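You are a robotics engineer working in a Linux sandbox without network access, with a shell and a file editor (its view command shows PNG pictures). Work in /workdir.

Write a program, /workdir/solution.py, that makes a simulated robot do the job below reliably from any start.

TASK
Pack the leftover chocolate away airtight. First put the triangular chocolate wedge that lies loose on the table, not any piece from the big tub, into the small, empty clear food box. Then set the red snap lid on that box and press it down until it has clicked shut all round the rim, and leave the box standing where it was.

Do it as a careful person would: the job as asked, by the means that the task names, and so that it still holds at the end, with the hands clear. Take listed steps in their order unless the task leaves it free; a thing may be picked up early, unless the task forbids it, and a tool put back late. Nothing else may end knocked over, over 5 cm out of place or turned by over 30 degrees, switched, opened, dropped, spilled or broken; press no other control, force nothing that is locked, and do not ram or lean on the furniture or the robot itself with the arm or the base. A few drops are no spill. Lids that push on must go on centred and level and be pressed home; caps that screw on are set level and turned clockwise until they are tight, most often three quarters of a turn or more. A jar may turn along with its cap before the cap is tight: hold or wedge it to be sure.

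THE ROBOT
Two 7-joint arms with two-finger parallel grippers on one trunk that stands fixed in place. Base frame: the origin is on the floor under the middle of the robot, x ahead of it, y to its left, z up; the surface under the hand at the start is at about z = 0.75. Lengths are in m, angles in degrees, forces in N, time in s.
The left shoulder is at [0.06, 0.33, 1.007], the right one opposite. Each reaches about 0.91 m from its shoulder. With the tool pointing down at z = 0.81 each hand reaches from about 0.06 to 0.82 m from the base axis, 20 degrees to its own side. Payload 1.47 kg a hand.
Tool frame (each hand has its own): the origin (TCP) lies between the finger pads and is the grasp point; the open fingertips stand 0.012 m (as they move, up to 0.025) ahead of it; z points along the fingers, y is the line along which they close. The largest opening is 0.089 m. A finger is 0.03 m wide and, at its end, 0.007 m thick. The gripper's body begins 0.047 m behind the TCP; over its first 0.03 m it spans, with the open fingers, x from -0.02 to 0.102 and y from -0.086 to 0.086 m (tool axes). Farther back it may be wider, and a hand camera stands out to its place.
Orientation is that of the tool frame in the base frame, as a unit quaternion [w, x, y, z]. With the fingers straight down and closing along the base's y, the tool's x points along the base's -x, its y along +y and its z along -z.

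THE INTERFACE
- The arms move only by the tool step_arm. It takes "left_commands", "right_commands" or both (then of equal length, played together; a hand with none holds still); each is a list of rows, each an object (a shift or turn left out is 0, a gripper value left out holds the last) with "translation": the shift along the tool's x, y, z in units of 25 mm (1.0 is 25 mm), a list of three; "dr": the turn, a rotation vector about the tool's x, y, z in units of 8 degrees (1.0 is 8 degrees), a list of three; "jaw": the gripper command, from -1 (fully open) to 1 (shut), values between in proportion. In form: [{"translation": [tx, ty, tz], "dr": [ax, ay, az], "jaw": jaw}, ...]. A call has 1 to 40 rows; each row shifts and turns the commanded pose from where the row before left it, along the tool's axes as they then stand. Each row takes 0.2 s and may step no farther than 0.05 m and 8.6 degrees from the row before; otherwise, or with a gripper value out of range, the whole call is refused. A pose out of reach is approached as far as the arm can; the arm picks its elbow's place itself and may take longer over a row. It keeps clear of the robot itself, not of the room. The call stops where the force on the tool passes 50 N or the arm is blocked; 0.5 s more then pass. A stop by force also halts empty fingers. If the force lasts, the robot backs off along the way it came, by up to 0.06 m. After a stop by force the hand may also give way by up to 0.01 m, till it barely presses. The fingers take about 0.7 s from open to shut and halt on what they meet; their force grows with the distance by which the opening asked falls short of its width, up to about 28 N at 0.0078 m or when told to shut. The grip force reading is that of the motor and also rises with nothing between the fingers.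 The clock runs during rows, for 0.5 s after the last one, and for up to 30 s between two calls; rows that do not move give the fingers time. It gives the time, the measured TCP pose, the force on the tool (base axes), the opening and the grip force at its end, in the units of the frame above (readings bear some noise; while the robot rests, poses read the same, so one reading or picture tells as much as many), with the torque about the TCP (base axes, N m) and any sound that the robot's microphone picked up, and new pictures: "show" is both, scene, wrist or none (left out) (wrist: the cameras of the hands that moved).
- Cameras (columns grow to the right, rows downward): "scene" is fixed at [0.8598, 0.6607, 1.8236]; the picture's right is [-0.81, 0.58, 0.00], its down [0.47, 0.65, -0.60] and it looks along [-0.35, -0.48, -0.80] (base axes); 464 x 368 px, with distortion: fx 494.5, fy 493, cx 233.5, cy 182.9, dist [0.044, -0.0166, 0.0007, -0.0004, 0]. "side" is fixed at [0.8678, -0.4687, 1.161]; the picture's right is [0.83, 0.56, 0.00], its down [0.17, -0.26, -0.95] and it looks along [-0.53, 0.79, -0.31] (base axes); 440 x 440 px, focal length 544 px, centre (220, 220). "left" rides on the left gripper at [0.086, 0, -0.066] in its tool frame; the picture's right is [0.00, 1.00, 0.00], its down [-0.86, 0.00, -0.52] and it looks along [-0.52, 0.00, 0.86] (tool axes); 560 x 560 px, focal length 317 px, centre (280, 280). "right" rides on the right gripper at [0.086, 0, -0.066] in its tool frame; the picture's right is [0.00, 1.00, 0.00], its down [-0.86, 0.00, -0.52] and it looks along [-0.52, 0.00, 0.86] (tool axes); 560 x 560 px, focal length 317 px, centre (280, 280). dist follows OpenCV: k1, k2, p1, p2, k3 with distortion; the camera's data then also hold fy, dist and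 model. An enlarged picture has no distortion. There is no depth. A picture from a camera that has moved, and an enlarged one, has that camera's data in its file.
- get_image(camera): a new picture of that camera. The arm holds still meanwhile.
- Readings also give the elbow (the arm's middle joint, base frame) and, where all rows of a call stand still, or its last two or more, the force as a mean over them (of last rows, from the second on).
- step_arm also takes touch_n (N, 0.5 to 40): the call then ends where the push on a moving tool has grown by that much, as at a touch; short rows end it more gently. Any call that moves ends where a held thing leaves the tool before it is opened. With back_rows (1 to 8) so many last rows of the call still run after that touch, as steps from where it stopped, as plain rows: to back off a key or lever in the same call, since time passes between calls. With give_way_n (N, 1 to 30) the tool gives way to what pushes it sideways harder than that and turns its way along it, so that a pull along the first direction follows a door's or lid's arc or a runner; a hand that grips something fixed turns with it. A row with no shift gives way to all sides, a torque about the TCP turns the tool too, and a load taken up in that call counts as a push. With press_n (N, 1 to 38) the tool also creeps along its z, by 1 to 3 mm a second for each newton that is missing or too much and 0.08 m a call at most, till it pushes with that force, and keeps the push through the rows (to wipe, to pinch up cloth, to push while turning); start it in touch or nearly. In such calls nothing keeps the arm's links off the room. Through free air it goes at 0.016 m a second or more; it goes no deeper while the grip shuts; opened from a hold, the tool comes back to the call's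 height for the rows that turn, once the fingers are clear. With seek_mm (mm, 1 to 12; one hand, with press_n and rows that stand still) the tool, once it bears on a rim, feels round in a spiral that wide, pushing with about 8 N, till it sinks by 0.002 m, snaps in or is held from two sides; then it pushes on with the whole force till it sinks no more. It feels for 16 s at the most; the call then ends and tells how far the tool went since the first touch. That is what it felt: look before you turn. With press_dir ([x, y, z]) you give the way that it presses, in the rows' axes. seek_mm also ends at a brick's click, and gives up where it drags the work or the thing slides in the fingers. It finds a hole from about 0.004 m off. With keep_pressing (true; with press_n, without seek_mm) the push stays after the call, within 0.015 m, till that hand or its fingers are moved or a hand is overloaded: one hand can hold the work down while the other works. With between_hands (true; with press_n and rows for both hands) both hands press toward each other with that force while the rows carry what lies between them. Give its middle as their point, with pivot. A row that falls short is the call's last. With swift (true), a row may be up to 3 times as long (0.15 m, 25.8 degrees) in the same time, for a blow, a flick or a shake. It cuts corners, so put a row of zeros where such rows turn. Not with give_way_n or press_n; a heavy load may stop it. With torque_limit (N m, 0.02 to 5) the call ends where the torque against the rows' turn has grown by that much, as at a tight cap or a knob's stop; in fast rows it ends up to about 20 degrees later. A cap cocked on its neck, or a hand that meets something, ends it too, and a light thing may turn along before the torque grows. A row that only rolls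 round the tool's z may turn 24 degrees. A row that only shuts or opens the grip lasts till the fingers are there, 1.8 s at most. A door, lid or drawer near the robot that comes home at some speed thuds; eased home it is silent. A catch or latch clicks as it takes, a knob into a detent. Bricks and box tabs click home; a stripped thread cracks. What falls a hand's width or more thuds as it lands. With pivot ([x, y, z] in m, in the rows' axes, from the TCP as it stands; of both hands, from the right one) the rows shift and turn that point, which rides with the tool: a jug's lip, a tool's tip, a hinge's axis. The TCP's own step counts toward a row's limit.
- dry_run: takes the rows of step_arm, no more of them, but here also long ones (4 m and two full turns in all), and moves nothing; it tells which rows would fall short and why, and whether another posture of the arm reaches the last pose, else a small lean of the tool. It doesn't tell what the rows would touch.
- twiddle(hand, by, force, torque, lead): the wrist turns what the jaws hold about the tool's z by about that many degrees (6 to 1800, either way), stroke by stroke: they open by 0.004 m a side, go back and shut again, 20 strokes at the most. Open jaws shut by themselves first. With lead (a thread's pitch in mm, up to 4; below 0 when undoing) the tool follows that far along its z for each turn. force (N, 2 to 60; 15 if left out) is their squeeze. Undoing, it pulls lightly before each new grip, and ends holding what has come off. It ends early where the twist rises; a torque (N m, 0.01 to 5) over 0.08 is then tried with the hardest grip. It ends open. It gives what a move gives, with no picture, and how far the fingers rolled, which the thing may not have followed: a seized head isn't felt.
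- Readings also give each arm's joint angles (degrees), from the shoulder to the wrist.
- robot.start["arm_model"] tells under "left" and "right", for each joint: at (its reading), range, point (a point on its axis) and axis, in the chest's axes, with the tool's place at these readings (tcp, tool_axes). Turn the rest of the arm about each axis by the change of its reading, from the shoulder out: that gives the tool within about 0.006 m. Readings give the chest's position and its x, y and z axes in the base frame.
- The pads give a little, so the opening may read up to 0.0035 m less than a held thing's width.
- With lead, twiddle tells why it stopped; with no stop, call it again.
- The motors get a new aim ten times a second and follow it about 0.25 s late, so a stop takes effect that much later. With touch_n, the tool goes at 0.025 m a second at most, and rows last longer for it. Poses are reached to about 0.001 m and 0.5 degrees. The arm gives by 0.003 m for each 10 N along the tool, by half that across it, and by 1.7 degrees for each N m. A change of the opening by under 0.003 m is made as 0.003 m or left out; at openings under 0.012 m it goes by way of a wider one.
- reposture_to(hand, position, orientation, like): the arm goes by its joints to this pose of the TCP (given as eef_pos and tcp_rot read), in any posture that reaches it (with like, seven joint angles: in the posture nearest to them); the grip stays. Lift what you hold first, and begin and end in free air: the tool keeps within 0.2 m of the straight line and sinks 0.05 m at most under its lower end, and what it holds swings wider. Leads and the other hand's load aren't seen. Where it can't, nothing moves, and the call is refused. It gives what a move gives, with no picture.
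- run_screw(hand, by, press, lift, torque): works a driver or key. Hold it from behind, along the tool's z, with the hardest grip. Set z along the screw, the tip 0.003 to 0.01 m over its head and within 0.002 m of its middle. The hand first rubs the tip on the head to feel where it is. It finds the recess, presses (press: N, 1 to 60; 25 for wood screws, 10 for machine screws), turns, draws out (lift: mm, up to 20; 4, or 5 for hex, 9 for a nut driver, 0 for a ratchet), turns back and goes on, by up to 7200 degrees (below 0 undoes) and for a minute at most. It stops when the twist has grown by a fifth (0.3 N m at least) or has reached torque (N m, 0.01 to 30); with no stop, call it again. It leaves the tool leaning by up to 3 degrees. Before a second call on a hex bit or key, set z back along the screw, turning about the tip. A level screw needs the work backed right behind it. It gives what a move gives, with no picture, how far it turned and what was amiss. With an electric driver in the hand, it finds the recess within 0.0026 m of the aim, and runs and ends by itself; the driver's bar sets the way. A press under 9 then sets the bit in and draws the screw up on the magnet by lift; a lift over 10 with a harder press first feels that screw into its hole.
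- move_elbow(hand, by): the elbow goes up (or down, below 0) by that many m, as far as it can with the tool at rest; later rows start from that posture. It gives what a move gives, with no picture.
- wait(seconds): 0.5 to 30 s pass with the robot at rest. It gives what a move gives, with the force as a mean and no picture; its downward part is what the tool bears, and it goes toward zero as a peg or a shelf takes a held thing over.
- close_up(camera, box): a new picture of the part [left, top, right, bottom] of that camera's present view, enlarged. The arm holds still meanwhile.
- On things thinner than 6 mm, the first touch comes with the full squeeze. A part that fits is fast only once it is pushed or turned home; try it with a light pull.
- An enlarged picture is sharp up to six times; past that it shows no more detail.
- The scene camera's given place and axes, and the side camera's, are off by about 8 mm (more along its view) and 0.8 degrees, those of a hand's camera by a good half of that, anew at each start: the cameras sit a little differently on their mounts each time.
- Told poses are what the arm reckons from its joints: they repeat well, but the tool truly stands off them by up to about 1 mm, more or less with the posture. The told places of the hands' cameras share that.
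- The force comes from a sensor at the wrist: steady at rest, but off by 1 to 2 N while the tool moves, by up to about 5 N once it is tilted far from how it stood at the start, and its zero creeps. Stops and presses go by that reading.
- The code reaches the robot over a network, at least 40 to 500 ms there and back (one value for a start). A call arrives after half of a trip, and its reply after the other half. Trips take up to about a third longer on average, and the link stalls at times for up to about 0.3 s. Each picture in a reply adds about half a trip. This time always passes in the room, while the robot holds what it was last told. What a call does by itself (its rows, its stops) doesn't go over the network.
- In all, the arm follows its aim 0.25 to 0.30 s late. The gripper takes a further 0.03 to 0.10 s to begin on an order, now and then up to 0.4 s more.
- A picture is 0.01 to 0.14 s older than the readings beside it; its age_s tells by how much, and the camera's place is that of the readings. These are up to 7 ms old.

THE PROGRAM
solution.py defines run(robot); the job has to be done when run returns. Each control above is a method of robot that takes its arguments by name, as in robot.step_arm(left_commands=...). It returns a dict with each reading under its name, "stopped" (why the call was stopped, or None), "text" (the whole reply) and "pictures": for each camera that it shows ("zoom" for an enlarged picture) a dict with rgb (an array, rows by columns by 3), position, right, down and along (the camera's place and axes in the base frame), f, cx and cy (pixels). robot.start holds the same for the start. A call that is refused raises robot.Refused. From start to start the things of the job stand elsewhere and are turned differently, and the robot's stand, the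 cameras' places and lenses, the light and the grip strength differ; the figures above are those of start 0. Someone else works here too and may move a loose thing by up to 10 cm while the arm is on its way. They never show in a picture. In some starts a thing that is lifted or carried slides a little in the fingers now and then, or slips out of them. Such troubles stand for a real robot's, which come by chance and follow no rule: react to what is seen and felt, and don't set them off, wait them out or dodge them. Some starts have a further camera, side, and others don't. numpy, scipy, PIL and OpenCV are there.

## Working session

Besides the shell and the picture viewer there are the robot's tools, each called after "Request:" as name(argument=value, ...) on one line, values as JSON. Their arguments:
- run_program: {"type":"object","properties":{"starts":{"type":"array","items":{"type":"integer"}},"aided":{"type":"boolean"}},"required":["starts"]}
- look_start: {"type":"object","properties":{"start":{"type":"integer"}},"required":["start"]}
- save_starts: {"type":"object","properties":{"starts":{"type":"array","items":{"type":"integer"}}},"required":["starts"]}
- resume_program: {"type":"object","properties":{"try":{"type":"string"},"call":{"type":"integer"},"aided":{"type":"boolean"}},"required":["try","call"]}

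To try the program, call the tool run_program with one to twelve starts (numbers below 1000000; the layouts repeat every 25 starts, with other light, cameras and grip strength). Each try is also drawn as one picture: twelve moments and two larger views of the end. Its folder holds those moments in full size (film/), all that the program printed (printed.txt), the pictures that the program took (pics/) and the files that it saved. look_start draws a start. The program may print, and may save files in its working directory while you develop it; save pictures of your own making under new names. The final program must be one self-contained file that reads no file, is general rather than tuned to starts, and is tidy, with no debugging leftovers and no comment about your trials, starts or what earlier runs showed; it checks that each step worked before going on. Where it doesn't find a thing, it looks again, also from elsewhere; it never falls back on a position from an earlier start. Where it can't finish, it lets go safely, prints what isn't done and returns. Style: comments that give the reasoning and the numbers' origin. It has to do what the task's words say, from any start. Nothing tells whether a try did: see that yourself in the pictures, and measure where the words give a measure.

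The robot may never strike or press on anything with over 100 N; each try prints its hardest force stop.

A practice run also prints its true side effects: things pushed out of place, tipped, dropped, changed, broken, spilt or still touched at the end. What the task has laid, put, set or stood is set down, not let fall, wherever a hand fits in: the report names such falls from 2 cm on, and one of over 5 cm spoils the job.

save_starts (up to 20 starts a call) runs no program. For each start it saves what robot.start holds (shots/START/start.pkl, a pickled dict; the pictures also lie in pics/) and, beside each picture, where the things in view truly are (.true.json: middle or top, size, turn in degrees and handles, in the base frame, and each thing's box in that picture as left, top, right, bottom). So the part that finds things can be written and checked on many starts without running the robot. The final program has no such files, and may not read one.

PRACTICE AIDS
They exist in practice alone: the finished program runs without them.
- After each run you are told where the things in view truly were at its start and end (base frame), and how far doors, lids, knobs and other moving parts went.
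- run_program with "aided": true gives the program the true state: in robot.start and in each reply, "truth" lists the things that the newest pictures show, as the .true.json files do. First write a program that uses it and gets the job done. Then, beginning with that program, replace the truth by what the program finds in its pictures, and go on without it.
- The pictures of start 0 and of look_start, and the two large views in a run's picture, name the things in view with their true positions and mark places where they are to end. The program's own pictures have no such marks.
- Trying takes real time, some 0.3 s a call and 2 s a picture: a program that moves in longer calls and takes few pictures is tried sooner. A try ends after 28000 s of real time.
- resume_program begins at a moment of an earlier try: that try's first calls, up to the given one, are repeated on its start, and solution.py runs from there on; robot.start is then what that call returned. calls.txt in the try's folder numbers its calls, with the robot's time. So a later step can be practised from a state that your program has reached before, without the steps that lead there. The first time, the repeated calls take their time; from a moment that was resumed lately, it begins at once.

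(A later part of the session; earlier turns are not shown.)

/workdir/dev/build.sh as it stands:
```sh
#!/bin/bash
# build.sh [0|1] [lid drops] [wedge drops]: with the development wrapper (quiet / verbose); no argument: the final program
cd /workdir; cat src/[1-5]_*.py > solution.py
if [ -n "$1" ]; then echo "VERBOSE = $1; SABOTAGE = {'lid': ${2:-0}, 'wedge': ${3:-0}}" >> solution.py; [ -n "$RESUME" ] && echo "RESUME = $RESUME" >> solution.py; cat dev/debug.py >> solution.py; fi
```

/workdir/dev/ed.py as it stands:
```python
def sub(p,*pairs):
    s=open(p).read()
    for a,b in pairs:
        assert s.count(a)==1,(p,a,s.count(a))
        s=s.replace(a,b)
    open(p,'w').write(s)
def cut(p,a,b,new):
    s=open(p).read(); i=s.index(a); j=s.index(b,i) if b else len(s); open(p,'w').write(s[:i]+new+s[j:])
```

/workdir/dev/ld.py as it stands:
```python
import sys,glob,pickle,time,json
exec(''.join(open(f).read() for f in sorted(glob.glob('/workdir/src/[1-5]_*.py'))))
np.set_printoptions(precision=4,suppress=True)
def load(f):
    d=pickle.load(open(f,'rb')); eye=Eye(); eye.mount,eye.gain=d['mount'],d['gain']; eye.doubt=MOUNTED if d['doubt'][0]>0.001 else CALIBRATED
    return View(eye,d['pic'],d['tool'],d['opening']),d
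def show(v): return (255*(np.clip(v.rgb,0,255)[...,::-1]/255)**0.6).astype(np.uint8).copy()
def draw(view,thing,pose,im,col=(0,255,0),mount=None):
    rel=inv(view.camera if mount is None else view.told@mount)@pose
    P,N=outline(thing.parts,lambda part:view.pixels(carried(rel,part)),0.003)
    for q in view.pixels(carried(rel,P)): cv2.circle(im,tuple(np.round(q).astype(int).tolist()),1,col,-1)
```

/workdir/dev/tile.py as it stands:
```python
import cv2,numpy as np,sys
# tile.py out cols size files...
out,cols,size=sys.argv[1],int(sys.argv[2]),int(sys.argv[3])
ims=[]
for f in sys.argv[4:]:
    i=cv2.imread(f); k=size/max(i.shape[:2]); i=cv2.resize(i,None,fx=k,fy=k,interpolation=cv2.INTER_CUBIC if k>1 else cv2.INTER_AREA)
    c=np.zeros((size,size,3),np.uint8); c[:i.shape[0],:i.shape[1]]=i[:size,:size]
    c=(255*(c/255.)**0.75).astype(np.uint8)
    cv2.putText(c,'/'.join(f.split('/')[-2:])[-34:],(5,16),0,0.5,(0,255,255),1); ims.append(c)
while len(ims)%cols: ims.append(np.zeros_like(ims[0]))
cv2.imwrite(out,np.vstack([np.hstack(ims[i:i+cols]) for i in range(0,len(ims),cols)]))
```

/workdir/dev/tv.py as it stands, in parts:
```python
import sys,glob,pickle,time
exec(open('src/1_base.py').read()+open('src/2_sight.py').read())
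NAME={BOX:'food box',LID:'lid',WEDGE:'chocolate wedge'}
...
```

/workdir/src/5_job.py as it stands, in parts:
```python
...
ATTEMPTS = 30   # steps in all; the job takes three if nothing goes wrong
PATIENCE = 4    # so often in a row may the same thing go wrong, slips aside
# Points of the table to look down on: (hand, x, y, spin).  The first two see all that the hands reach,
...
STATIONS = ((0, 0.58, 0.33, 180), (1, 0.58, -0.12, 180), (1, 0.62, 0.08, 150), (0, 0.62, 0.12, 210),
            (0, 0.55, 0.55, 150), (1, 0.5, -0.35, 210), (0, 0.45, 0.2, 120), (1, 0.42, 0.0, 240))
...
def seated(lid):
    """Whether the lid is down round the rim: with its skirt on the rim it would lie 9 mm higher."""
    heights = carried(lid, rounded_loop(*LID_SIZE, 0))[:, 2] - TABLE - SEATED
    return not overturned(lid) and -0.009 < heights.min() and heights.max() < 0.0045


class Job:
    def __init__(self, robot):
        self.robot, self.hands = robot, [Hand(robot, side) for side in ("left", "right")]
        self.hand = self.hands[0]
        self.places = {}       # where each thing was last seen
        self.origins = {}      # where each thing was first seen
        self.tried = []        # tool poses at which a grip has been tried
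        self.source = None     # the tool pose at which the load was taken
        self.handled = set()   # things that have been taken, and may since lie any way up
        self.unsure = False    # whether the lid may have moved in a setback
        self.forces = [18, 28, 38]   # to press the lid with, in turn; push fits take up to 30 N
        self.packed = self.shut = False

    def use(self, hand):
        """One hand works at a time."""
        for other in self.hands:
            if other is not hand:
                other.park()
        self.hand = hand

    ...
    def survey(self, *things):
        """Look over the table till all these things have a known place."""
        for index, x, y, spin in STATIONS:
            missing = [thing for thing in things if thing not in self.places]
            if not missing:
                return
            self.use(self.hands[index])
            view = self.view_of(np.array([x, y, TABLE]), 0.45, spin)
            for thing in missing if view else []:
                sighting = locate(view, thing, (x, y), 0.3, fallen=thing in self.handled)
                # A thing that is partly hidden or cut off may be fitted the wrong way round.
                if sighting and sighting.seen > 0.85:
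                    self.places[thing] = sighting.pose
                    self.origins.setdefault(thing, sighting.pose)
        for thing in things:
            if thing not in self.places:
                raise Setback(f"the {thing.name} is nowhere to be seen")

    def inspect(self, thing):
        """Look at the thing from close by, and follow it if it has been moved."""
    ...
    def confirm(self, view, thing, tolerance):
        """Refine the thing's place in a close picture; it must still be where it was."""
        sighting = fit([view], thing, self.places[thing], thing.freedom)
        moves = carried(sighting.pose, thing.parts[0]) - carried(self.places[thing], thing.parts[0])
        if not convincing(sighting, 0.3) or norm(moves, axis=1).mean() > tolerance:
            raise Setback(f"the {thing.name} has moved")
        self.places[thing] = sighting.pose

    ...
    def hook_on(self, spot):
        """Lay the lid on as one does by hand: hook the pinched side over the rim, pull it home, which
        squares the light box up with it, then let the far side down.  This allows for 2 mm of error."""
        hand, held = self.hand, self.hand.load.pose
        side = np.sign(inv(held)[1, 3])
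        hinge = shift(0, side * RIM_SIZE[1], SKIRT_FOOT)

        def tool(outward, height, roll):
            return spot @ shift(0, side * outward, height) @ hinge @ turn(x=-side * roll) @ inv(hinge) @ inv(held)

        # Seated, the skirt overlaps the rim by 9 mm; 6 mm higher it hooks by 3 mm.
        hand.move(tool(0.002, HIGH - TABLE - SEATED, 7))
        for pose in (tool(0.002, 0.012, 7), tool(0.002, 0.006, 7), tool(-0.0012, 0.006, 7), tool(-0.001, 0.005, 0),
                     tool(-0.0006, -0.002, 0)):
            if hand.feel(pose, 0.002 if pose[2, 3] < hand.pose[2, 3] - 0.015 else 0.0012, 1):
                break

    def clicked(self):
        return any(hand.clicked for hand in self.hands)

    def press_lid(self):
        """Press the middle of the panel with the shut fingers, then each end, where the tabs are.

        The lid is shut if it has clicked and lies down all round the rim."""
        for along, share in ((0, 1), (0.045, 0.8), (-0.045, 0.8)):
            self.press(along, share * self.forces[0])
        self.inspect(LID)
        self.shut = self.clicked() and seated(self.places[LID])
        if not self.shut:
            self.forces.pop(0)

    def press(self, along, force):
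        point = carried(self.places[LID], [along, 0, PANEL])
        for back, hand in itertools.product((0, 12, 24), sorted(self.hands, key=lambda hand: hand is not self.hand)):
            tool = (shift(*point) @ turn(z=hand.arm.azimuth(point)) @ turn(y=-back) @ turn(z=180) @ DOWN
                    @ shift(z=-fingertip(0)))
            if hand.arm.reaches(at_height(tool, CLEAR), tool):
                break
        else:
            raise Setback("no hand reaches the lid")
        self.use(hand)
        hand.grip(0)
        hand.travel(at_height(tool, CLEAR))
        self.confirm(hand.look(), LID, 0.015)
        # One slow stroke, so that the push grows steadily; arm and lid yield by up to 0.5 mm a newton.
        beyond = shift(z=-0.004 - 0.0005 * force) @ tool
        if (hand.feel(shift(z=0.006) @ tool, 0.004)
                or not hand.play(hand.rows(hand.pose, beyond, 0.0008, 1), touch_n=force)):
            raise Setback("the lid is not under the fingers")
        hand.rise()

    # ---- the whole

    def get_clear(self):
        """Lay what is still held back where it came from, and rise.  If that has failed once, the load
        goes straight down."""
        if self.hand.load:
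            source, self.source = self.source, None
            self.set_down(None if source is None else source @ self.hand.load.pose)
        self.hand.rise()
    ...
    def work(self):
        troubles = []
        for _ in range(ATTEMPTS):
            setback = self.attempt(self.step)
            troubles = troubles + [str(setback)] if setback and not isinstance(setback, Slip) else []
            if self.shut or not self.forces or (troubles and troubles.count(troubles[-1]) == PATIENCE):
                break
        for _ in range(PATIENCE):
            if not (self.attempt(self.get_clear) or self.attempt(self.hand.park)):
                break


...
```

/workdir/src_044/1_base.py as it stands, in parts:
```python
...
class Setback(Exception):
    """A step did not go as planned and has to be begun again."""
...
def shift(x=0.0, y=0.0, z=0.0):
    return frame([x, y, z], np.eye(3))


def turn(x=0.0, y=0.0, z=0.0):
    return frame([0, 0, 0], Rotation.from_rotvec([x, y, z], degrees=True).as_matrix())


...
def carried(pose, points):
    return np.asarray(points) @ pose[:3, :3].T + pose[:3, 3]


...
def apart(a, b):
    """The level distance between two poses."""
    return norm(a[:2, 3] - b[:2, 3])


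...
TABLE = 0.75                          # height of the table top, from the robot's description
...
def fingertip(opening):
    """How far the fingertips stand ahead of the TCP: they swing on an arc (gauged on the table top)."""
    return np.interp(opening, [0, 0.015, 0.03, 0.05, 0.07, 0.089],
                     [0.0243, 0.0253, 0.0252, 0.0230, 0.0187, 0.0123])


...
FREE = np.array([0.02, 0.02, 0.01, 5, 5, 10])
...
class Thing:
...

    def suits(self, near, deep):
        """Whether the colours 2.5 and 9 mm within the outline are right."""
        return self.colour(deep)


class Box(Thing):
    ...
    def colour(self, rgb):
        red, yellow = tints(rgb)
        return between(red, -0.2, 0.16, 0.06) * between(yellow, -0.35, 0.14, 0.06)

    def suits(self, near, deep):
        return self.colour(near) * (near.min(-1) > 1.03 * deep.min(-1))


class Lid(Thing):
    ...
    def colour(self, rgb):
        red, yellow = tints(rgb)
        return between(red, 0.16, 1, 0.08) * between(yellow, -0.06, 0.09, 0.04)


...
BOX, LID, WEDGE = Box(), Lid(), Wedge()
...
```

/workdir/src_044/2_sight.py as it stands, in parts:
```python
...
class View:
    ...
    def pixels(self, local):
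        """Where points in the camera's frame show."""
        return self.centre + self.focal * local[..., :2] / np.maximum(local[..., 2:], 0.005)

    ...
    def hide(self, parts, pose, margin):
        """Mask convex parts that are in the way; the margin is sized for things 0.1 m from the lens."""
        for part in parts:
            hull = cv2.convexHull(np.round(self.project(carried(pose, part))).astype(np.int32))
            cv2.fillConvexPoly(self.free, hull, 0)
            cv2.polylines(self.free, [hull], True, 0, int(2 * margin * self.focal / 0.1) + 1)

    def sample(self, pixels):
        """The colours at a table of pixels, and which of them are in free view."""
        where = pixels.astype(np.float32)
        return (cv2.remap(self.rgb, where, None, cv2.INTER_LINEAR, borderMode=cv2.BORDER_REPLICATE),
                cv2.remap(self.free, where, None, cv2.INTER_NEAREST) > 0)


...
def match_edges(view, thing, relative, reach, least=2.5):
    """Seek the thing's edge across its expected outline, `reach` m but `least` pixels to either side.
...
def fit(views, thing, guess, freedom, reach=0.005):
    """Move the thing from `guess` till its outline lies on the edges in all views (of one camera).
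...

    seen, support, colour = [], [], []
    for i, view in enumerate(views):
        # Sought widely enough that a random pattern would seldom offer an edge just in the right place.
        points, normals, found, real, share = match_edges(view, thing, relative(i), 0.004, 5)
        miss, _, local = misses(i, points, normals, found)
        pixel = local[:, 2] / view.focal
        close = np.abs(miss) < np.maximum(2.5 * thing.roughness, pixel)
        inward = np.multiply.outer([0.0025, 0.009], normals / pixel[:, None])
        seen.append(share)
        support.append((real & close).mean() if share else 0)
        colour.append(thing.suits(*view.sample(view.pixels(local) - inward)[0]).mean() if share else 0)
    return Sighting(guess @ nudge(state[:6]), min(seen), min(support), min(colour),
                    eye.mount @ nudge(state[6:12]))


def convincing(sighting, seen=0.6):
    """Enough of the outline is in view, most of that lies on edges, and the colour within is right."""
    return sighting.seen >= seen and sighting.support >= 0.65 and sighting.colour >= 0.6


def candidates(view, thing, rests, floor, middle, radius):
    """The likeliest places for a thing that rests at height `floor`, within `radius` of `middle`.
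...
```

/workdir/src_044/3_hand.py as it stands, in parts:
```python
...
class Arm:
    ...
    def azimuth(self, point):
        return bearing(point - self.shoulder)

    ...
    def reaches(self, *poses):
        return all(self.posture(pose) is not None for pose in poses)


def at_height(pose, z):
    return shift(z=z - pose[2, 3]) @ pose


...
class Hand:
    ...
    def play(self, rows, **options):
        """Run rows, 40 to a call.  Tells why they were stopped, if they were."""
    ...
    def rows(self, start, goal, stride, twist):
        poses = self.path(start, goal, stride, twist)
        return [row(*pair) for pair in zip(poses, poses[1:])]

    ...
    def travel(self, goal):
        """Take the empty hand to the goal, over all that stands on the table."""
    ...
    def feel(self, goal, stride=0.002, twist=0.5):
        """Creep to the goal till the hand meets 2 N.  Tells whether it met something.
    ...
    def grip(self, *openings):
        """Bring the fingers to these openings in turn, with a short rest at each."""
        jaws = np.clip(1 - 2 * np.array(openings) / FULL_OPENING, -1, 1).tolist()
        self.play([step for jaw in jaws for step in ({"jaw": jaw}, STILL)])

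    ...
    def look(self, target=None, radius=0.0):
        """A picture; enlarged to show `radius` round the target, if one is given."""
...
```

```bash
cd /workdir; cat > /tmp/e.py <<'EOF'
exec(open('dev/ed.py').read())
cut('src/5_job.py','    def press_lid(self):','    # ---- the whole','''    def press_lid(self):
        """Press the middle of the panel with the shut fingers, then each end, where the tabs are.

        The lid is shut if it has clicked and lies down all round the rim."""
        for along in (0, 0.045, -0.045):
            self.press(along)
        self.inspect(LID)
        self.shut = self.clicked() and seated(self.places[LID])
        if not self.shut:
            raise Setback("the lid is not shut all round")

    def press(self, along):
        point = carried(self.places[LID], [along, 0, PANEL])
        for back, hand in itertools.product((0, 12, 24), sorted(self.hands, key=lambda hand: hand is not self.hand)):
            tool = (shift(*point) @ turn(z=hand.arm.azimuth(point)) @ turn(y=-back) @ turn(z=180) @ DOWN
                    @ shift(z=-fingertip(0)))
            if hand.arm.reaches(at_height(tool, CLEAR), tool):
                break
        else:
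            raise Setback("no hand reaches the lid")
        self.use(hand)
        hand.grip(0)
        hand.travel(at_height(tool, CLEAR))
        self.confirm(hand.look(), LID, 0.015)
        if hand.feel(shift(z=0.007) @ tool, 0.004):
            raise Setback("the lid lies too high")
        # One unbroken push: a lid that is pushed lightly and let go can jam short of home.
        hand.play(hand.rows(hand.pose, shift(z=-0.003) @ tool, 0.001, 1))
        for force in PRESSES:
            hand.play([STILL] * 10, press_n=force, press_dir=(-tool[2, :3]).tolist())
            if self.clicked():
                break
        # The arm is sprung by up to 0.025 m.
        hand.play([row(tool, shift(z=0.005) @ tool)] * 8)

''')
sub('src/5_job.py',
('''        self.forces = [18, 28, 38]   # to press the lid with, in turn; push fits take up to 30 N
''',''),
('''PATIENCE = 4 ''','''PRESSES = (22, 30, 38)   # harder and harder till the lid clicks; push fits take up to 30 N
PATIENCE = 4 '''),
('''if self.shut or not self.forces or (troubles''','''if self.shut or (troubles'''),
('''tool(-0.0006, -0.002, 0)):''','''tool(-0.0006, 0.001, 0)):'''),
('''        # Seated, the skirt overlaps the rim by 9 mm; 6 mm higher it hooks by 3 mm.
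''','''        # Seated, the skirt overlaps the rim by 9 mm; 6 mm higher it hooks by 3 mm.  The way ends just over
        # the seat, since a push on one side could jam the lid short of home.
'''))
EOF
python /tmp/e.py; dev/build.sh 0; grep -v " mv " runs/047_start101/log.txt | sed -n '22,48p' | cut -c1-170
```

```text
take t=87.9 left lid
 plan left cost 0.1 tool tilt 0 at [0.    0.042 0.049] relay False
 v11 locate lid seen 1.00 sup 1.00 col 1.00 at [ 0.5997 -0.1038  0.7505] yaw 89.8 tilt 0.5 err [-0.5  0.1  0.8] -0.2 truetilt 0
 plan left cost 0.0 tool tilt 0 at [0.    0.042 0.049] relay False
  feel False t=100.9 z 0.8446 short 0.9 F [-0.2, 0.0, 0.1] w 0.0281
 v12 confirm lid seen 0.88 sup 0.95 col 1.00 at [ 0.5995 -0.1044  0.7491] yaw 89.9 tilt 0.2 err [-0.4 -0.4 -0.6] -0.1 truetilt 0 
  feel False t=104.2 z 0.8042 short -0.6 F [-0.3, 0.0, 0.0] w 0.0281
  feel True t=108.2 z 0.7979 short 6.1 F [-0.4, -0.2, 0.4] w 0.0281
 v13 confirm lid seen 0.67 sup 0.99 col 0.99 at [ 0.5998 -0.1041  0.749 ] yaw 89.9 tilt 0.4 err [-0.1 -0.1 -0.7] -0.1 truetilt 0 
 v14 look_past lid seen 0.50 sup 0.98 col 0.94 at [0.6011 0.2534 0.831 ] yaw 159.2 tilt 10.3 err [-0.2  0.3 -1. ] 0.2 truetilt 10 
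 v14 follow box seen 0.21 sup 0.82 col 0.67 at [0.5957 0.243  0.75  ] yaw 158.5 tilt 0.0 err [1.7 8.  0.5] -0.5 truetilt 0
 v15 look_past lid seen 0.51 sup 0.97 col 0.91 at [0.6038 0.2615 0.829 ] yaw 158.7 tilt 10.3 err [-0.5  0.5 -1. ] -0.3 truetilt 10 
 v15 follow box seen 0.31 sup 0.94 col 1.00 at [0.5936 0.2352 0.75  ] yaw 158.7 tilt 0.0 err [-0.4  0.2  0.5] -0.3 truetilt 0
 v16 look_past lid seen 0.50 sup 0.98 col 0.93 at [0.6008 0.2543 0.8288] yaw 158.7 tilt 9.8 err [-0.3  0.3 -1.2] -0.3 truetilt 10 
 v16 follow box seen 0.22 sup 0.82 col 0.62 at [0.5966 0.2428 0.75  ] yaw 158.5 tilt 0.0 err [2.6 7.8 0.5] -0.5 truetilt 0
 v17 look_past lid seen 0.50 sup 0.97 col 0.91 at [0.6042 0.2609 0.8302] yaw 158.2 tilt 10.2 err [-0.  -0.1 -0.8] 0.2 truetilt 10 
 v17 follow box seen 0.32 sup 0.96 col 1.00 at [0.5938 0.2349 0.75  ] yaw 158.7 tilt 0.0 err [-0.2 -0.1  0.5] -0.3 truetilt 0
  SETBACK t=125.6 v17 the box is no longer in sight or in reach
set_down t=125.6 left
  feel True t=138.4 z 0.7987 short 7.0 F [-0.3, 0.1, 0.3] w 0.0119
let_go t=138.4 left
 v18 locate lid seen 0.93 sup 1.00 col 1.00 at [ 0.5991 -0.1039  0.7507] yaw 90.4 tilt 0.3 err [-0.9 -0.   1. ] -0.6 truetilt 0
 v19 locate lid seen 0.93 sup 1.00 col 1.00 at [ 0.599  -0.1041  0.7503] yaw 90.4 tilt 0.4 err [-0.9 -0.2  0.6] -0.6 truetilt 0
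take t=150.5 left lid
 v20 locate box seen 1.00 sup 1.00 col 0.99 at [0.5935 0.2353 0.75  ] yaw 158.8 tilt 0.0 err [-0.5  0.3  0.5] -0.2 truetilt 0
 plan left cost 0.5 tool tilt 0 at [-0.03   0.042  0.049] relay False
 v21 locate lid seen 0.93 sup 1.00 col 1.00 at [ 0.5989 -0.1038  0.7506] yaw 90.4 tilt 0.3 err [-1.1  0.1  0.9] -0.6 truetilt 0
```

```bash
cd /workdir; python dev/tile.py view/a.png 2 560 runs/047_start101/o14.jpg runs/047_start101/o15.jpg; grep -h "follow box" runs/04[4-7]_*/log.txt | awk '{print $5,$7,$9}' | sort | tr '\n' ';'
```

```text
  ;  ;  ;0.20 0.94 0.90;0.21 0.82 0.67;0.22 0.82 0.62;0.23 0.83 0.63;0.23 0.94 0.75;0.23 1.00 0.71;0.23 1.00 0.86;0.24 1.00 0.78;0.25 0.82 1.00;0.25 0.95 0.84;0.25 1.00 1.00;0.26 0.88 0.61;0.26 0.88 0.65;0.26 0.95 0.88;0.26 1.00 0.73;0.26 1.00 0.78;0.26 1.00 0.83;0.27 0.95 0.93;0.27 0.95 1.00;0.27 0.98 0.90;0.27 1.00 0.81;0.28 0.89 1.00;0.28 0.98 1.00;0.28 1.00 0.88;0.28 1.00 0.95;0.30 0.93 0.98;0.31 0.94 1.00;0.32 0.96 0.88;0.32 0.96 1.00;0.40 1.00 0.89;0.40 1.00 1.00;0.64 0.89 0.94;0.64 0.92 0.98;0.64 0.98 1.00;0.65 0.84 0.89;0.65 0.87 1.00;0.65 0.88 1.00;0.65 0.88 1.00;0.65 0.88 1.00;0.65 0.90 0.93;0.65 0.93 0.93;0.65 0.93 1.00;0.65 0.93 1.00;0.65 0.95 0.98;0.65 0.97 1.00;0.66 0.87 1.00;0.66 0.87 1.00;0.66 0.88 1.00;0.67 0.92 0.98;0.68 0.88 1.00;0.69 0.92 0.95;0.72 0.92 1.00;
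```

View /workdir/view/a.png

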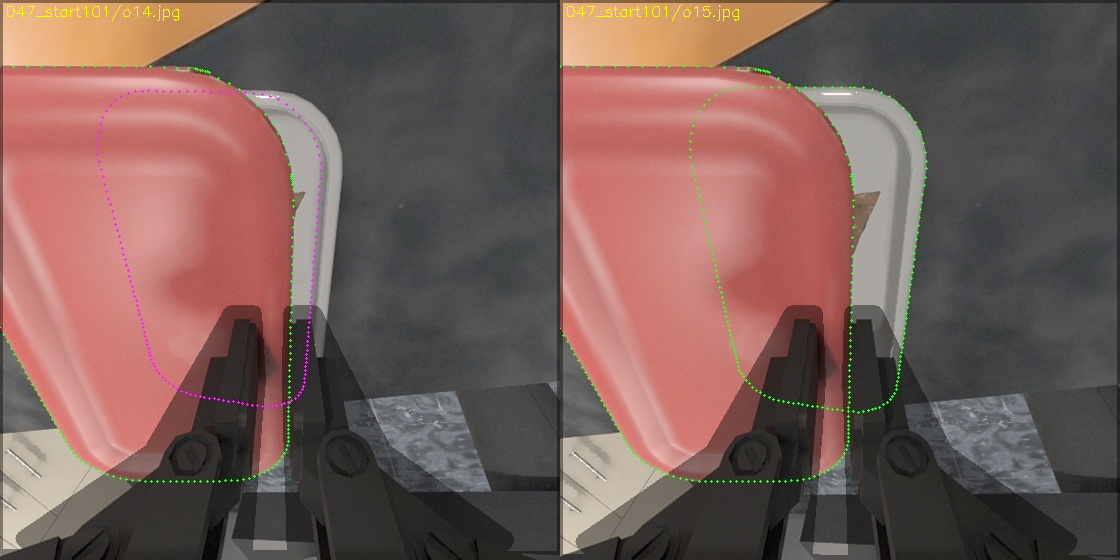

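```bash
cd /workdir; export OMP_NUM_THREADS=1 OPENBLAS_NUM_THREADS=1; cat > /tmp/t.py <<'EOF'
exec(open('dev/ld.py').read())
import re
def prep(f):
    v,d=load(f)
    held=d['load'][1]; tool=d['tool']
    s=fit([v],LID,tool@held,FREE,0.005)
    if not convincing(s,0.3): return None
    v.hide(LID.parts,s.pose,0.002)
    t=d['truth']['food box']; box=shift(*t['centre'][:2],TABLE)@turn(z=t['yaw'])
    return v,box
if __name__=='__main__':
  v,box=prep('runs/047_start101/v14.pkl')
  for x in (0,0.006,-0.006):
    for y in (0,0.006,-0.006):
        s=fit([v],BOX,box@shift(x,y),BOX.freedom,0.005)
        print(x,y,round(s.seen,2),round(s.support,2),round(s.colour,2),1000*(inv(box)@s.pose)[:2,3])
  rel=inv(v.camera)@box
  points, normals, found, real, share = match_edges(v, BOX, rel, 0.004, 5)
  local=carried(rel,points); pixel=local[:,2]/v.focal
  ds=np.arange(-0.006,0.0151,0.001)
  prof=v.sample(v.pixels(local)-np.multiply.outer(ds,normals/pixel[:,None]))[0].min(-1)
  np.set_printoptions(linewidth=200); print(prof.T[::3].astype(int))
EOF
python /tmp/t.py
```

```text
0 0 0.25 0.97 0.44 [0.6545 0.0443]
0 0.006 0.25 0.97 0.44 [0.6542 0.0463]
0 -0.006 0.22 0.74 0.62 [-0.2319 -8.0421]
0.006 0 0.23 0.8 0.46 [ 7.8767 -0.0172]
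0.006 0.006 0.25 0.97 0.44 [0.6569 0.0466]
0.006 -0.006 0.21 0.82 0.67 [ 1.1521 -8.0873]
-0.006 0 0.25 0.97 0.44 [0.6522 0.0446]
-0.006 0.006 0.34 0.0 0.0 [-6.  6.]
-0.006 -0.006 0.25 0.66 0.55 [-3.2438 -7.9801]
[[ 36  36  37  36  34  34  76 115 123 123 127 106  78  85 111 125 125 126 124 125 125 126]
 [ 32  32  33  30  27  24  94 122 122 125 126  96  78  85 111 119 122 127 125 126 127 126]
 [ 33  31  27  26  26  21  85 118 122 125 126  99  76  85 110 120 123 125 126 124 126 113]
 [ 34  34  31  30  29  27  86 121 125 126 126 105  77  84 108 120 122 126 127 125 125 125]
 [ 31  29  28  27  24  21  87 118 123 126 121  92  77  83 107 116 121 128 127 126 127 126]
 [ 29  26  24  23  22  17  79 121 122 125 125  99  76  83 107 124 125 125 125 128 126 127]
 [ 35  32  33  30  27  25  75 115 123 125 127  99  76  81 102 124 127 127 126 128 127 123]
 [ 35  31  32  32  31  30  67 119 123 126 128 108  74  83 103 125 126 125 127 126 127 125]
 [ 39  40  39  40  40  40  40  86 119 130 126  50  52  60  53  48  49  47  49  49  48  48]
 [ 34  36  35  36  36  36  38  89 120 196 132 133 112 101  85  98 117 118  39  32  50  42]
 [ 30  32  32  31  33  32  31  99 122 126 124 126 112  99 101 116 121 125 124 125 123 128]
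 [ 32  31  32  30  32  32  37 114 121 123 124 119 122 104 118 122 125 124 124 125 124 125]
 [ 34  32  33  34  32  33  81 120 121 124 124 113 108 108 120 124 125 123 126 126 125 124]
 [ 35  37  34  36  34  34  73 119 124 125 127 110  79  89 118 122 126 125 125 125 126 125]]
```

```bash
cd /workdir; cat dev/tv.py; cat > /tmp/e.py <<'EOF'
exec(open('dev/ed.py').read())
sub('src/1_base.py',
('''    def suits(self, near, deep):
        """Whether the colours 2.5 and 9 mm within the outline are right."""
''','''    def suits(self, near, middle, deep):
        """Whether the colours 2.5, 6 and 9 mm within the outline are right."""
'''),
('''    def suits(self, near, deep):
        return self.colour(near) * (near.min(-1) > 1.03 * deep.min(-1))
''','''    def suits(self, near, middle, deep):
        """Within the rim it gets darker again, even where the wall beyond looks as white."""
        return self.colour(near) * (near.min(-1) > 1.03 * np.minimum(middle, deep).min(-1))
'''))
sub('src/2_sight.py',('[0.0025, 0.009]','[0.0025, 0.006, 0.009]'))
EOF
export OMP_NUM_THREADS=1 OPENBLAS_NUM_THREADS=1; cat > dev/tfollow.py <<'EOF'
exec(open('dev/ld.py').read())
import re
rows=[]
for log in sorted(glob.glob('runs/0[34][0-9]_*/log.txt')):
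    for n in re.findall(r' v(\d+) (?:follow|aim) box',open(log).read()):
        f=log.replace('log.txt',f'v{int(n):02d}.pkl')
        try: v,d=load(f)
        except Exception: continue
        if not d.get('load') or d['load'][0]!='lid' or d['doubt'][0]>0.001: continue
        held=d['load'][1]; tool=d['tool']
        s=fit([v],LID,tool@held,FREE,0.005)
        if not convincing(s,0.3): continue
        v.hide(LID.parts,s.pose,0.002)
        t=d['truth']['food box']; box=shift(*t['centre'][:2],TABLE)@turn(z=t['yaw'])
        ss=[fit([v],BOX,box@shift(x,y),BOX.freedom,0.005) for x in (0,0.006,-0.006) for y in (0,0.006,-0.006)]
        good=[s for s in ss if apart(s.pose,box)<0.0035]; bad=[s for s in ss if apart(s.pose,box)>=0.0035 and convincing(s,0.2)]
        key=lambda s:s.support*s.seen**0.5
        g=max(good,key=key,default=None); b=max(bad,key=key,default=None)
        ok=g and convincing(g,0.2) and (not b or key(g)>key(b))
        rows.append((ok,g.colour if g else 0,b is not None))
        if not ok: print(f[5:],g and np.round(g[1:4],2),b and (np.round(b[1:4],2),round(apart(b.pose,box),4)))
print(len(rows),'ok',sum(bool(r[0]) for r in rows),'colour pct',np.percentile([r[1] for r in rows],[5,25,50]),'with rivals',sum(r[2] for r in rows))
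EOF
python dev/tfollow.py; python /tmp/e.py; python dev/tfollow.py
```

```text
import sys,glob,pickle,time
exec(open('src/1_base.py').read()+open('src/2_sight.py').read())
NAME={BOX:'food box',LID:'lid',WEDGE:'chocolate wedge'}
def draw(view,thing,pose,im,col=(0,255,0),mount=None):
    rel=inv(view.camera if mount is None else view.told@mount)@pose
    P,N=outline(thing.parts,lambda part:view.pixels(carried(rel,part)),0.003)
    for q in view.pixels(carried(rel,P)): cv2.circle(im,tuple(np.round(q).astype(int)),1,col,-1)
if __name__=='__main__':
  for f in sorted(sum((glob.glob(a) for a in sys.argv[1:]),[])):
    p=pickle.load(open(f,'rb')); eye=Eye(); v=View(eye,p,0.089); out=f[9:24]; im=p['rgb'][...,::-1].copy()
    for th in (BOX,LID,WEDGE):
        t=p['truth'].get(NAME[th]); t0=time.time()
        c=candidates(v,th,th.rests[:1],TABLE,v.camera[:2,3],0.4)
        S=[fit([v],th,g,FREE if th is LID else STANDING,0.01) for g in c]
        tr=np.array(t['centre'][:2]) if t else np.array([9,9.])
        uv=v.project([*tr,TABLE+th.top]); vis=(uv>25).all() and uv[0]<535 and uv[1]<340
        good=[s for s in S if norm(s.pose[:2,3]-tr)<0.025]; bad=[s for s in S if norm(s.pose[:2,3]-tr)>=0.025]
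        key=lambda s:(convincing(s),s.seen>0.6,s.support*s.seen**.5*(s.colour>.5))
        g=max(good,key=key,default=None); b=max(bad,key=key,default=None)
        fm=lambda s:f'{s.seen:.2f} {s.support:.2f} {s.colour:.2f}' if s else '--------------'
        out+=f' | {th.name[0]}{"v" if vis else " "} '+fm(g)+('+' if g and convincing(g) else '!' if vis else ' ')+(f' [{b.support:.2f} {b.colour:.2f}]' if b else '')+('FALSE' if b and convincing(b) else '')+(f' e{1000*norm(g.pose[:2,3]-tr):2.0f}' if g else '    ')
        for s in S:
            if s is g or convincing(s): draw(v,th,s.pose,im,(0,255,0) if convincing(s) else (0,0,255),s.mount)
    im[v.free==0]//=2
    cv2.imwrite('/tmp/v_'+f[9:24].replace('/','_').replace('.','')+'.png',im)
    print(out,flush=True)
044_start15/v14.pkl [0.28 1.   0.3 ] None
047_start100/v14.pkl [0.28 1.   0.21] None
047_start101/v14.pkl [0.25 0.97 0.44] (array([0.21, 0.82, 0.67]), np.float64(0.0082))
047_start101/v16.pkl [0.26 1.   0.49] None
047_start106/v21.pkl [0.26 1.   0.12] (array([0.23, 0.83, 0.63]), np.float64(0.0059))
60 ok 55 colour pct [0.4289 0.8089 0.9281] with rivals 36
60 ok 60 colour pct [0.8235 0.9696 1.    ] with rivals 39
```

```bash
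cd /workdir; export OMP_NUM_THREADS=1 OPENBLAS_NUM_THREADS=1; cat > dev/tsurvey.py <<'EOF'
exec(open('dev/ld.py').read())
import multiprocessing as mp
NAME={BOX:'food box',LID:'lid',WEDGE:'chocolate wedge'}
def one(f):
    v,d=load(f); out=[]
    if d['tool'][2,3]<1.05: return out
    st=STATIONS[0 if d['tool'][1,3]>0.1 else 1]
    for th in (BOX,LID,WEDGE):
        t=d['truth'].get(NAME[th])
        gs=candidates(v,th,th.rests[:1],TABLE,st[1:3],0.3)
        ss=[fit([v],th,g,th.freedom,0.01) for g in gs]
        tr=np.array(t['centre'][:2]) if t else np.array([9,9.])
        for s in ss:
            out.append((f[5:],th.name,norm(s.pose[:2,3]-tr)<0.03,s.seen,s.support,s.colour,tuple(s.pose[:2,3].round(2))))
    return out
fs=sorted(glob.glob('runs/0[3-9][0-9]_*/v0[12].pkl'))
with mp.Pool(2) as p: R=sum(p.map(one,fs),[])
for n in ('box','lid','wedge'):
    bad=sorted([r for r in R if r[1]==n and not r[2] and r[3]>0.6],key=lambda r:-min(r[4]/0.65,r[5]/0.6))
    print(n,len(fs),[(r[0],round(r[3],2),round(r[4],2),round(r[5],2),r[6]) for r in bad[:4]])
EOF
time python dev/tsurvey.py | sed 's/np.float[0-9]*//g'
```

```text
box 130 [('030_start1/v01.pkl', (0.61), (0.79), (0.7), ((0.79), (0.26))), ('044_start14/v01.pkl', (0.61), (0.77), (0.68), ((0.82), (0.56))), ('037_start1/v01.pkl', (0.61), (0.78), (0.67), ((0.8), (0.52))), ('037_start1/v01.pkl', (0.61), (0.77), (0.66), ((0.79), (0.26)))]
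lid 130 [('041_start10/v01.pkl', (0.79), (0.43), (0.52), ((0.6), (0.03))), ('039_start2/v02.pkl', (1.0), (0.4), (0.6), ((0.73), (-0.16))), ('030_start0/v01.pkl', (0.75), (0.4), (0.49), ((0.6), (0.02))), ('040_start0/v01.pkl', (0.75), (0.4), (0.49), ((0.6), (0.02)))]
wedge 130 [('045_start11/v01.pkl', (1.0), (0.74), (0.93), ((0.71), (0.29))), ('041_start16/v01.pkl', (0.75), (0.72), (0.94), ((0.85), (0.58))), ('044_start16/v01.pkl', (0.75), (0.72), (0.94), ((0.85), (0.58))), ('041_start10/v01.pkl', (0.85), (0.7), (0.99), ((0.83), (0.47)))]
real	1m18.959s
user	2m25.141s
sys	0m5.404s
```

```bash
cd /workdir; for n in box lid wedge; do echo $n $(grep -hE "^ v[12] locate $n seen" runs/0[34][0-9]_*/log.txt | awk '$5>0.85{print $7}' | sort | head -14 | tr '\n' ' '); done; python dev/tile.py view/a.png 2 560 runs/041_start10/o01.jpg runs/044_start16/o01.jpg
```

```text
box 0.71 0.83 0.85 0.93 0.93 0.97 0.97 0.97 0.97 0.97 0.99 0.99 0.99 0.99
lid 0.93 0.95 0.96 0.96 0.96 0.97 0.98 0.98 0.98 0.98 0.98 0.99 0.99 0.99
wedge 0.80 0.83 0.84 0.85 0.86 0.89 0.92 0.92 0.92 0.92 0.93 0.95 0.95 0.95
```

View /workdir/view/a.png

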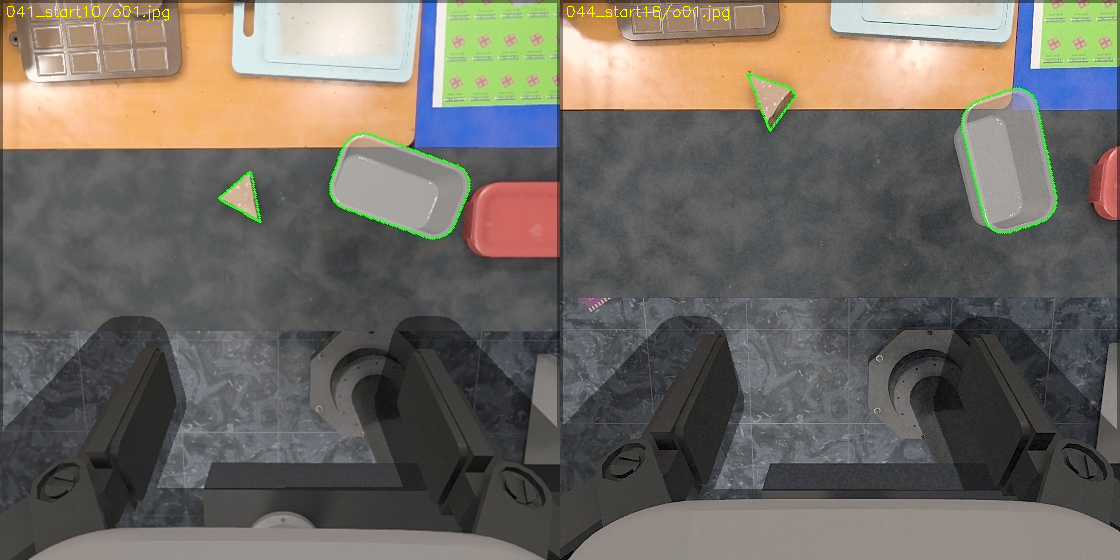

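```bash
cd /workdir; cat > /tmp/e.py <<'EOF'
exec(open('dev/ed.py').read())
sub('src/5_job.py',
('''        self.places = {}       # where each thing was last seen
''','''        self.stations = itertools.cycle(STATIONS)
        self.places = {}       # where each thing was last seen
'''),
('''        """Look over the table till all these things have a known place."""
        for index, x, y, spin in STATIONS:
            missing = [thing for thing in things if thing not in self.places]
            if not missing:
                return
''','''        """Look over the table till all these things have a known place.

        Each survey goes on from where the last one ended, so that a misleading view is not repeated."""
        for _ in STATIONS:
            missing = [thing for thing in things if thing not in self.places]
            if not missing:
                return
            index, x, y, spin = next(self.stations)
'''))
EOF
python /tmp/e.py; dev/build.sh 0; cp -r src src_052
```

```text
(no output)
```

Request:
run_program(starts=[100,103,104,109,110,111,122,123], aided=true)

```text
start 100: the program ran to its end; ended at 184 s after 89 calls; force stops 0; side effects: none; picture: runs/052_start100/film.png
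truly, at the start (base frame, m): chocolate wedge middle [0.698, 0.156, 0.761], turned 20.0 degrees; food box middle [0.519, 0.143, 0.78], turned -170.0 degrees; lid middle [0.6, -0.023, 0.768], turned -90.0 degrees
truly, at the end (base frame, m): chocolate wedge middle [0.53, 0.148, 0.765], turned 85.0 degrees; food box middle [0.522, 0.142, 0.78], turned -170.0 degrees
truly, parts that move: cartridge lever slides from 0 (shut) to 34 (open) mm: 34 at the start, 34 to 34 on the way, 34 at the end
Done: the wedge is in the box and the lid has clicked shut.
end t=183.5 pictures 20 lid [0.522, 0.142, 0.809] 10.0

start 103: the program ran to its end; ended at 264 s after 129 calls; force stops 0; side effects: none; picture: runs/052_start103/film.png
truly, at the start (base frame, m): chocolate wedge middle [0.715, 0.282, 0.761], turned 116.0 degrees; food box middle [0.707, -0.056, 0.78], turned -82.0 degrees; lid middle [0.544, -0.2, 0.768], turned -90.0 degrees
truly, at the end (base frame, m): chocolate wedge middle [0.703, -0.048, 0.765], turned 163.0 degrees; food box middle [0.71, -0.054, 0.78], turned -82.0 degrees
truly, parts that move: gas knob turns from 0 (shut) to 170 (open) degrees: 0 at the start, 0 to 0 on the way, 0 at the end; cartridge cover turns from 0 (shut) to 100 (open) degrees: -0 at the start, -0 to -0 on the way, -0 at the end; cartridge lever slides from 0 (shut) to 34 (open) mm: 34 at the start, 34 to 34 on the way, 34 at the end
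   FELL rel [ 0.12  -0.182] z 0.768 yaw -8 tilt 0 box [0.707, -0.056] -82.0
   FELL rel [ 0.119 -0.185] z 0.768 yaw -8 tilt 0 box [0.707, -0.056] -82.0
Done: the wedge is in the box and the lid has clicked shut.
end t=263.8 pictures 31 lid [0.71, -0.054, 0.809] -82.0

start 104: the program ran to its end; ended at 172 s after 89 calls; force stops 0; side effects: none; picture: runs/052_start104/film.png
truly, at the start (base frame, m): chocolate wedge middle [0.661, 0.259, 0.761], turned 143.0 degrees; food box middle [0.517, 0.192, 0.78], turned -81.0 degrees; lid middle [0.6, -0.086, 0.768], turned -90.0 degrees
truly, at the end (base frame, m): chocolate wedge middle [0.514, 0.2, 0.765], turned 173.0 degrees; food box middle [0.52, 0.191, 0.78], turned -82.0 degrees; lid middle [0.52, 0.191, 0.809], turned -82.0 degrees
truly, parts that move: gas knob turns from 0 (shut) to 170 (open) degrees: 0 at the start, 0 to 0 on the way, 0 at the end; cartridge lever slides from 0 (shut) to 34 (open) mm: 34 at the start, 34 to 34 on the way, 34 at the end; cartridge cover turns from 0 (shut) to 100 (open) degrees: -0 at the start, -0 to -0 on the way, -0 at the end
Done: the wedge is in the box and the lid has clicked shut.
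end t=171.7 pictures 20 lid [0.52, 0.191, 0.809] -82.0

start 109: the program ran to its end; ended at 236 s after 114 calls; force stops 0; side effects: none; picture: runs/052_start109/film.png
truly, at the start (base frame, m): chocolate wedge middle [0.541, 0.339, 0.761], turned -146.0 degrees; food box middle [0.609, 0.161, 0.78], turned -89.0 degrees; lid middle [0.65, -0.159, 0.768], turned -90.0 degrees
truly, at the end (base frame, m): chocolate wedge middle [0.608, 0.168, 0.765], turned 164.0 degrees; food box middle [0.613, 0.159, 0.78], turned -89.0 degrees
truly, parts that move: kitchen scale tare button slides from 0 (shut) to 2 (open) mm: -0 at the start, -0 to -0 on the way, -0 at the end
   TRUTH t=123.8 lid [0.651, -0.159, 0.768] -90.0 -> [0.66, -0.023, 0.768] -91.0 tilt 0
   FELL rel [0.185 0.048] z 0.768 yaw -2 tilt 0 box [0.609, 0.161] -89.0
Done: the wedge is in the box and the lid has clicked shut.
end t=236.0 pictures 27 lid [0.613, 0.159, 0.809] -89.0

start 110: the program ran to its end; ended at 173 s after 89 calls; force stops 0; side effects: none; picture: runs/052_start110/film.png
truly, at the start (base frame, m): chocolate wedge middle [0.628, 0.391, 0.761], turned 103.0 degrees; food box middle [0.639, 0.188, 0.78], turned -109.0 degrees; lid middle [0.6, -0.011, 0.768], turned -90.0 degrees
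truly, at the end (base frame, m): chocolate wedge middle [0.642, 0.195, 0.765], turned 144.0 degrees; food box middle [0.643, 0.186, 0.78], turned -110.0 degrees
truly, parts that move: gas knob turns from 0 (shut) to 170 (open) degrees: 0 at the start, 0 to 0 on the way, 0 at the end
Done: the wedge is in the box and the lid has clicked shut.
end t=172.6 pictures 20 lid [0.643, 0.186, 0.809] -110.0

start 111: the program ran to its end; ended at 193 s after 89 calls; force stops 0; side effects: none; picture: runs/052_start111/film.png
truly, at the start (base frame, m): chocolate wedge middle [0.506, 0.294, 0.761], turned -120.0 degrees; food box middle [0.655, 0.255, 0.78], turned 50.0 degrees; lid middle [0.641, -0.15, 0.768], turned -90.0 degrees
truly, at the end (base frame, m): chocolate wedge middle [0.658, 0.241, 0.765], turned -55.0 degrees; food box middle [0.659, 0.254, 0.78], turned 51.0 degrees
truly, parts that move: gas knob turns from 0 (shut) to 170 (open) degrees: 0 at the start, 0 to 0 on the way, 0 at the end; cartridge lever slides from 0 (shut) to 34 (open) mm: 34 at the start, 34 to 34 on the way, 34 at the end; cartridge cover turns from 0 (shut) to 100 (open) degrees: -0 at the start, -0 to -0 on the way, -0 at the end; kitchen scale tare button slides from 0 (shut) to 2 (open) mm: -0 at the start, -0 to -0 on the way, -0 at the end
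Done: the wedge is in the box and the lid has clicked shut.
end t=192.7 pictures 20 lid [0.659, 0.254, 0.809] -130.0

start 122: the program ran to its end; ended at 178 s after 89 calls; force stops 0; side effects: none; picture: runs/052_start122/film.png
truly, at the start (base frame, m): chocolate wedge middle [0.6, 0.326, 0.761], turned 153.0 degrees; food box middle [0.623, 0.161, 0.78], turned 158.0 degrees; lid middle [0.65, -0.096, 0.768], turned -90.0 degrees
truly, at the end (base frame, m): chocolate wedge middle [0.614, 0.162, 0.765], turned -128.0 degrees; food box middle [0.625, 0.161, 0.78], turned 158.0 degrees
Done: the wedge is in the box and the lid has clicked shut.
end t=178.1 pictures 20 lid [0.625, 0.161, 0.811] -23.0

start 123: the program ran to its end; ended at 191 s after 91 calls; force stops 0; side effects: none; picture: runs/052_start123/film.png
truly, at the start (base frame, m): chocolate wedge middle [0.606, 0.293, 0.761], turned 144.0 degrees; food box middle [0.531, 0.038, 0.78], turned -11.0 degrees; lid middle [0.427, -0.2, 0.768], turned -90.0 degrees
truly, at the end (base frame, m): chocolate wedge middle [0.544, 0.04, 0.765], turned 63.0 degrees; food box middle [0.533, 0.037, 0.78], turned -11.0 degrees
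truly, parts that move: kitchen scale tare button slides from 0 (shut) to 2 (open) mm: -0 at the start, -0 to -0 on the way, -0 at the end; cartridge lever slides from 0 (shut) to 34 (open) mm: 34 at the start, 34 to 34 on the way, 34 at the end; gas knob turns from 0 (shut) to 170 (open) degrees: 0 at the start, 0 to 0 on the way, 0 at the end; cartridge cover turns from 0 (shut) to 100 (open) degrees: -0 at the start, -0 to -0 on the way, -0 at the end
Done: the wedge is in the box and the lid has clicked shut.
end t=190.4 pictures 20 lid [0.533, 0.037, 0.809] -11.0
```

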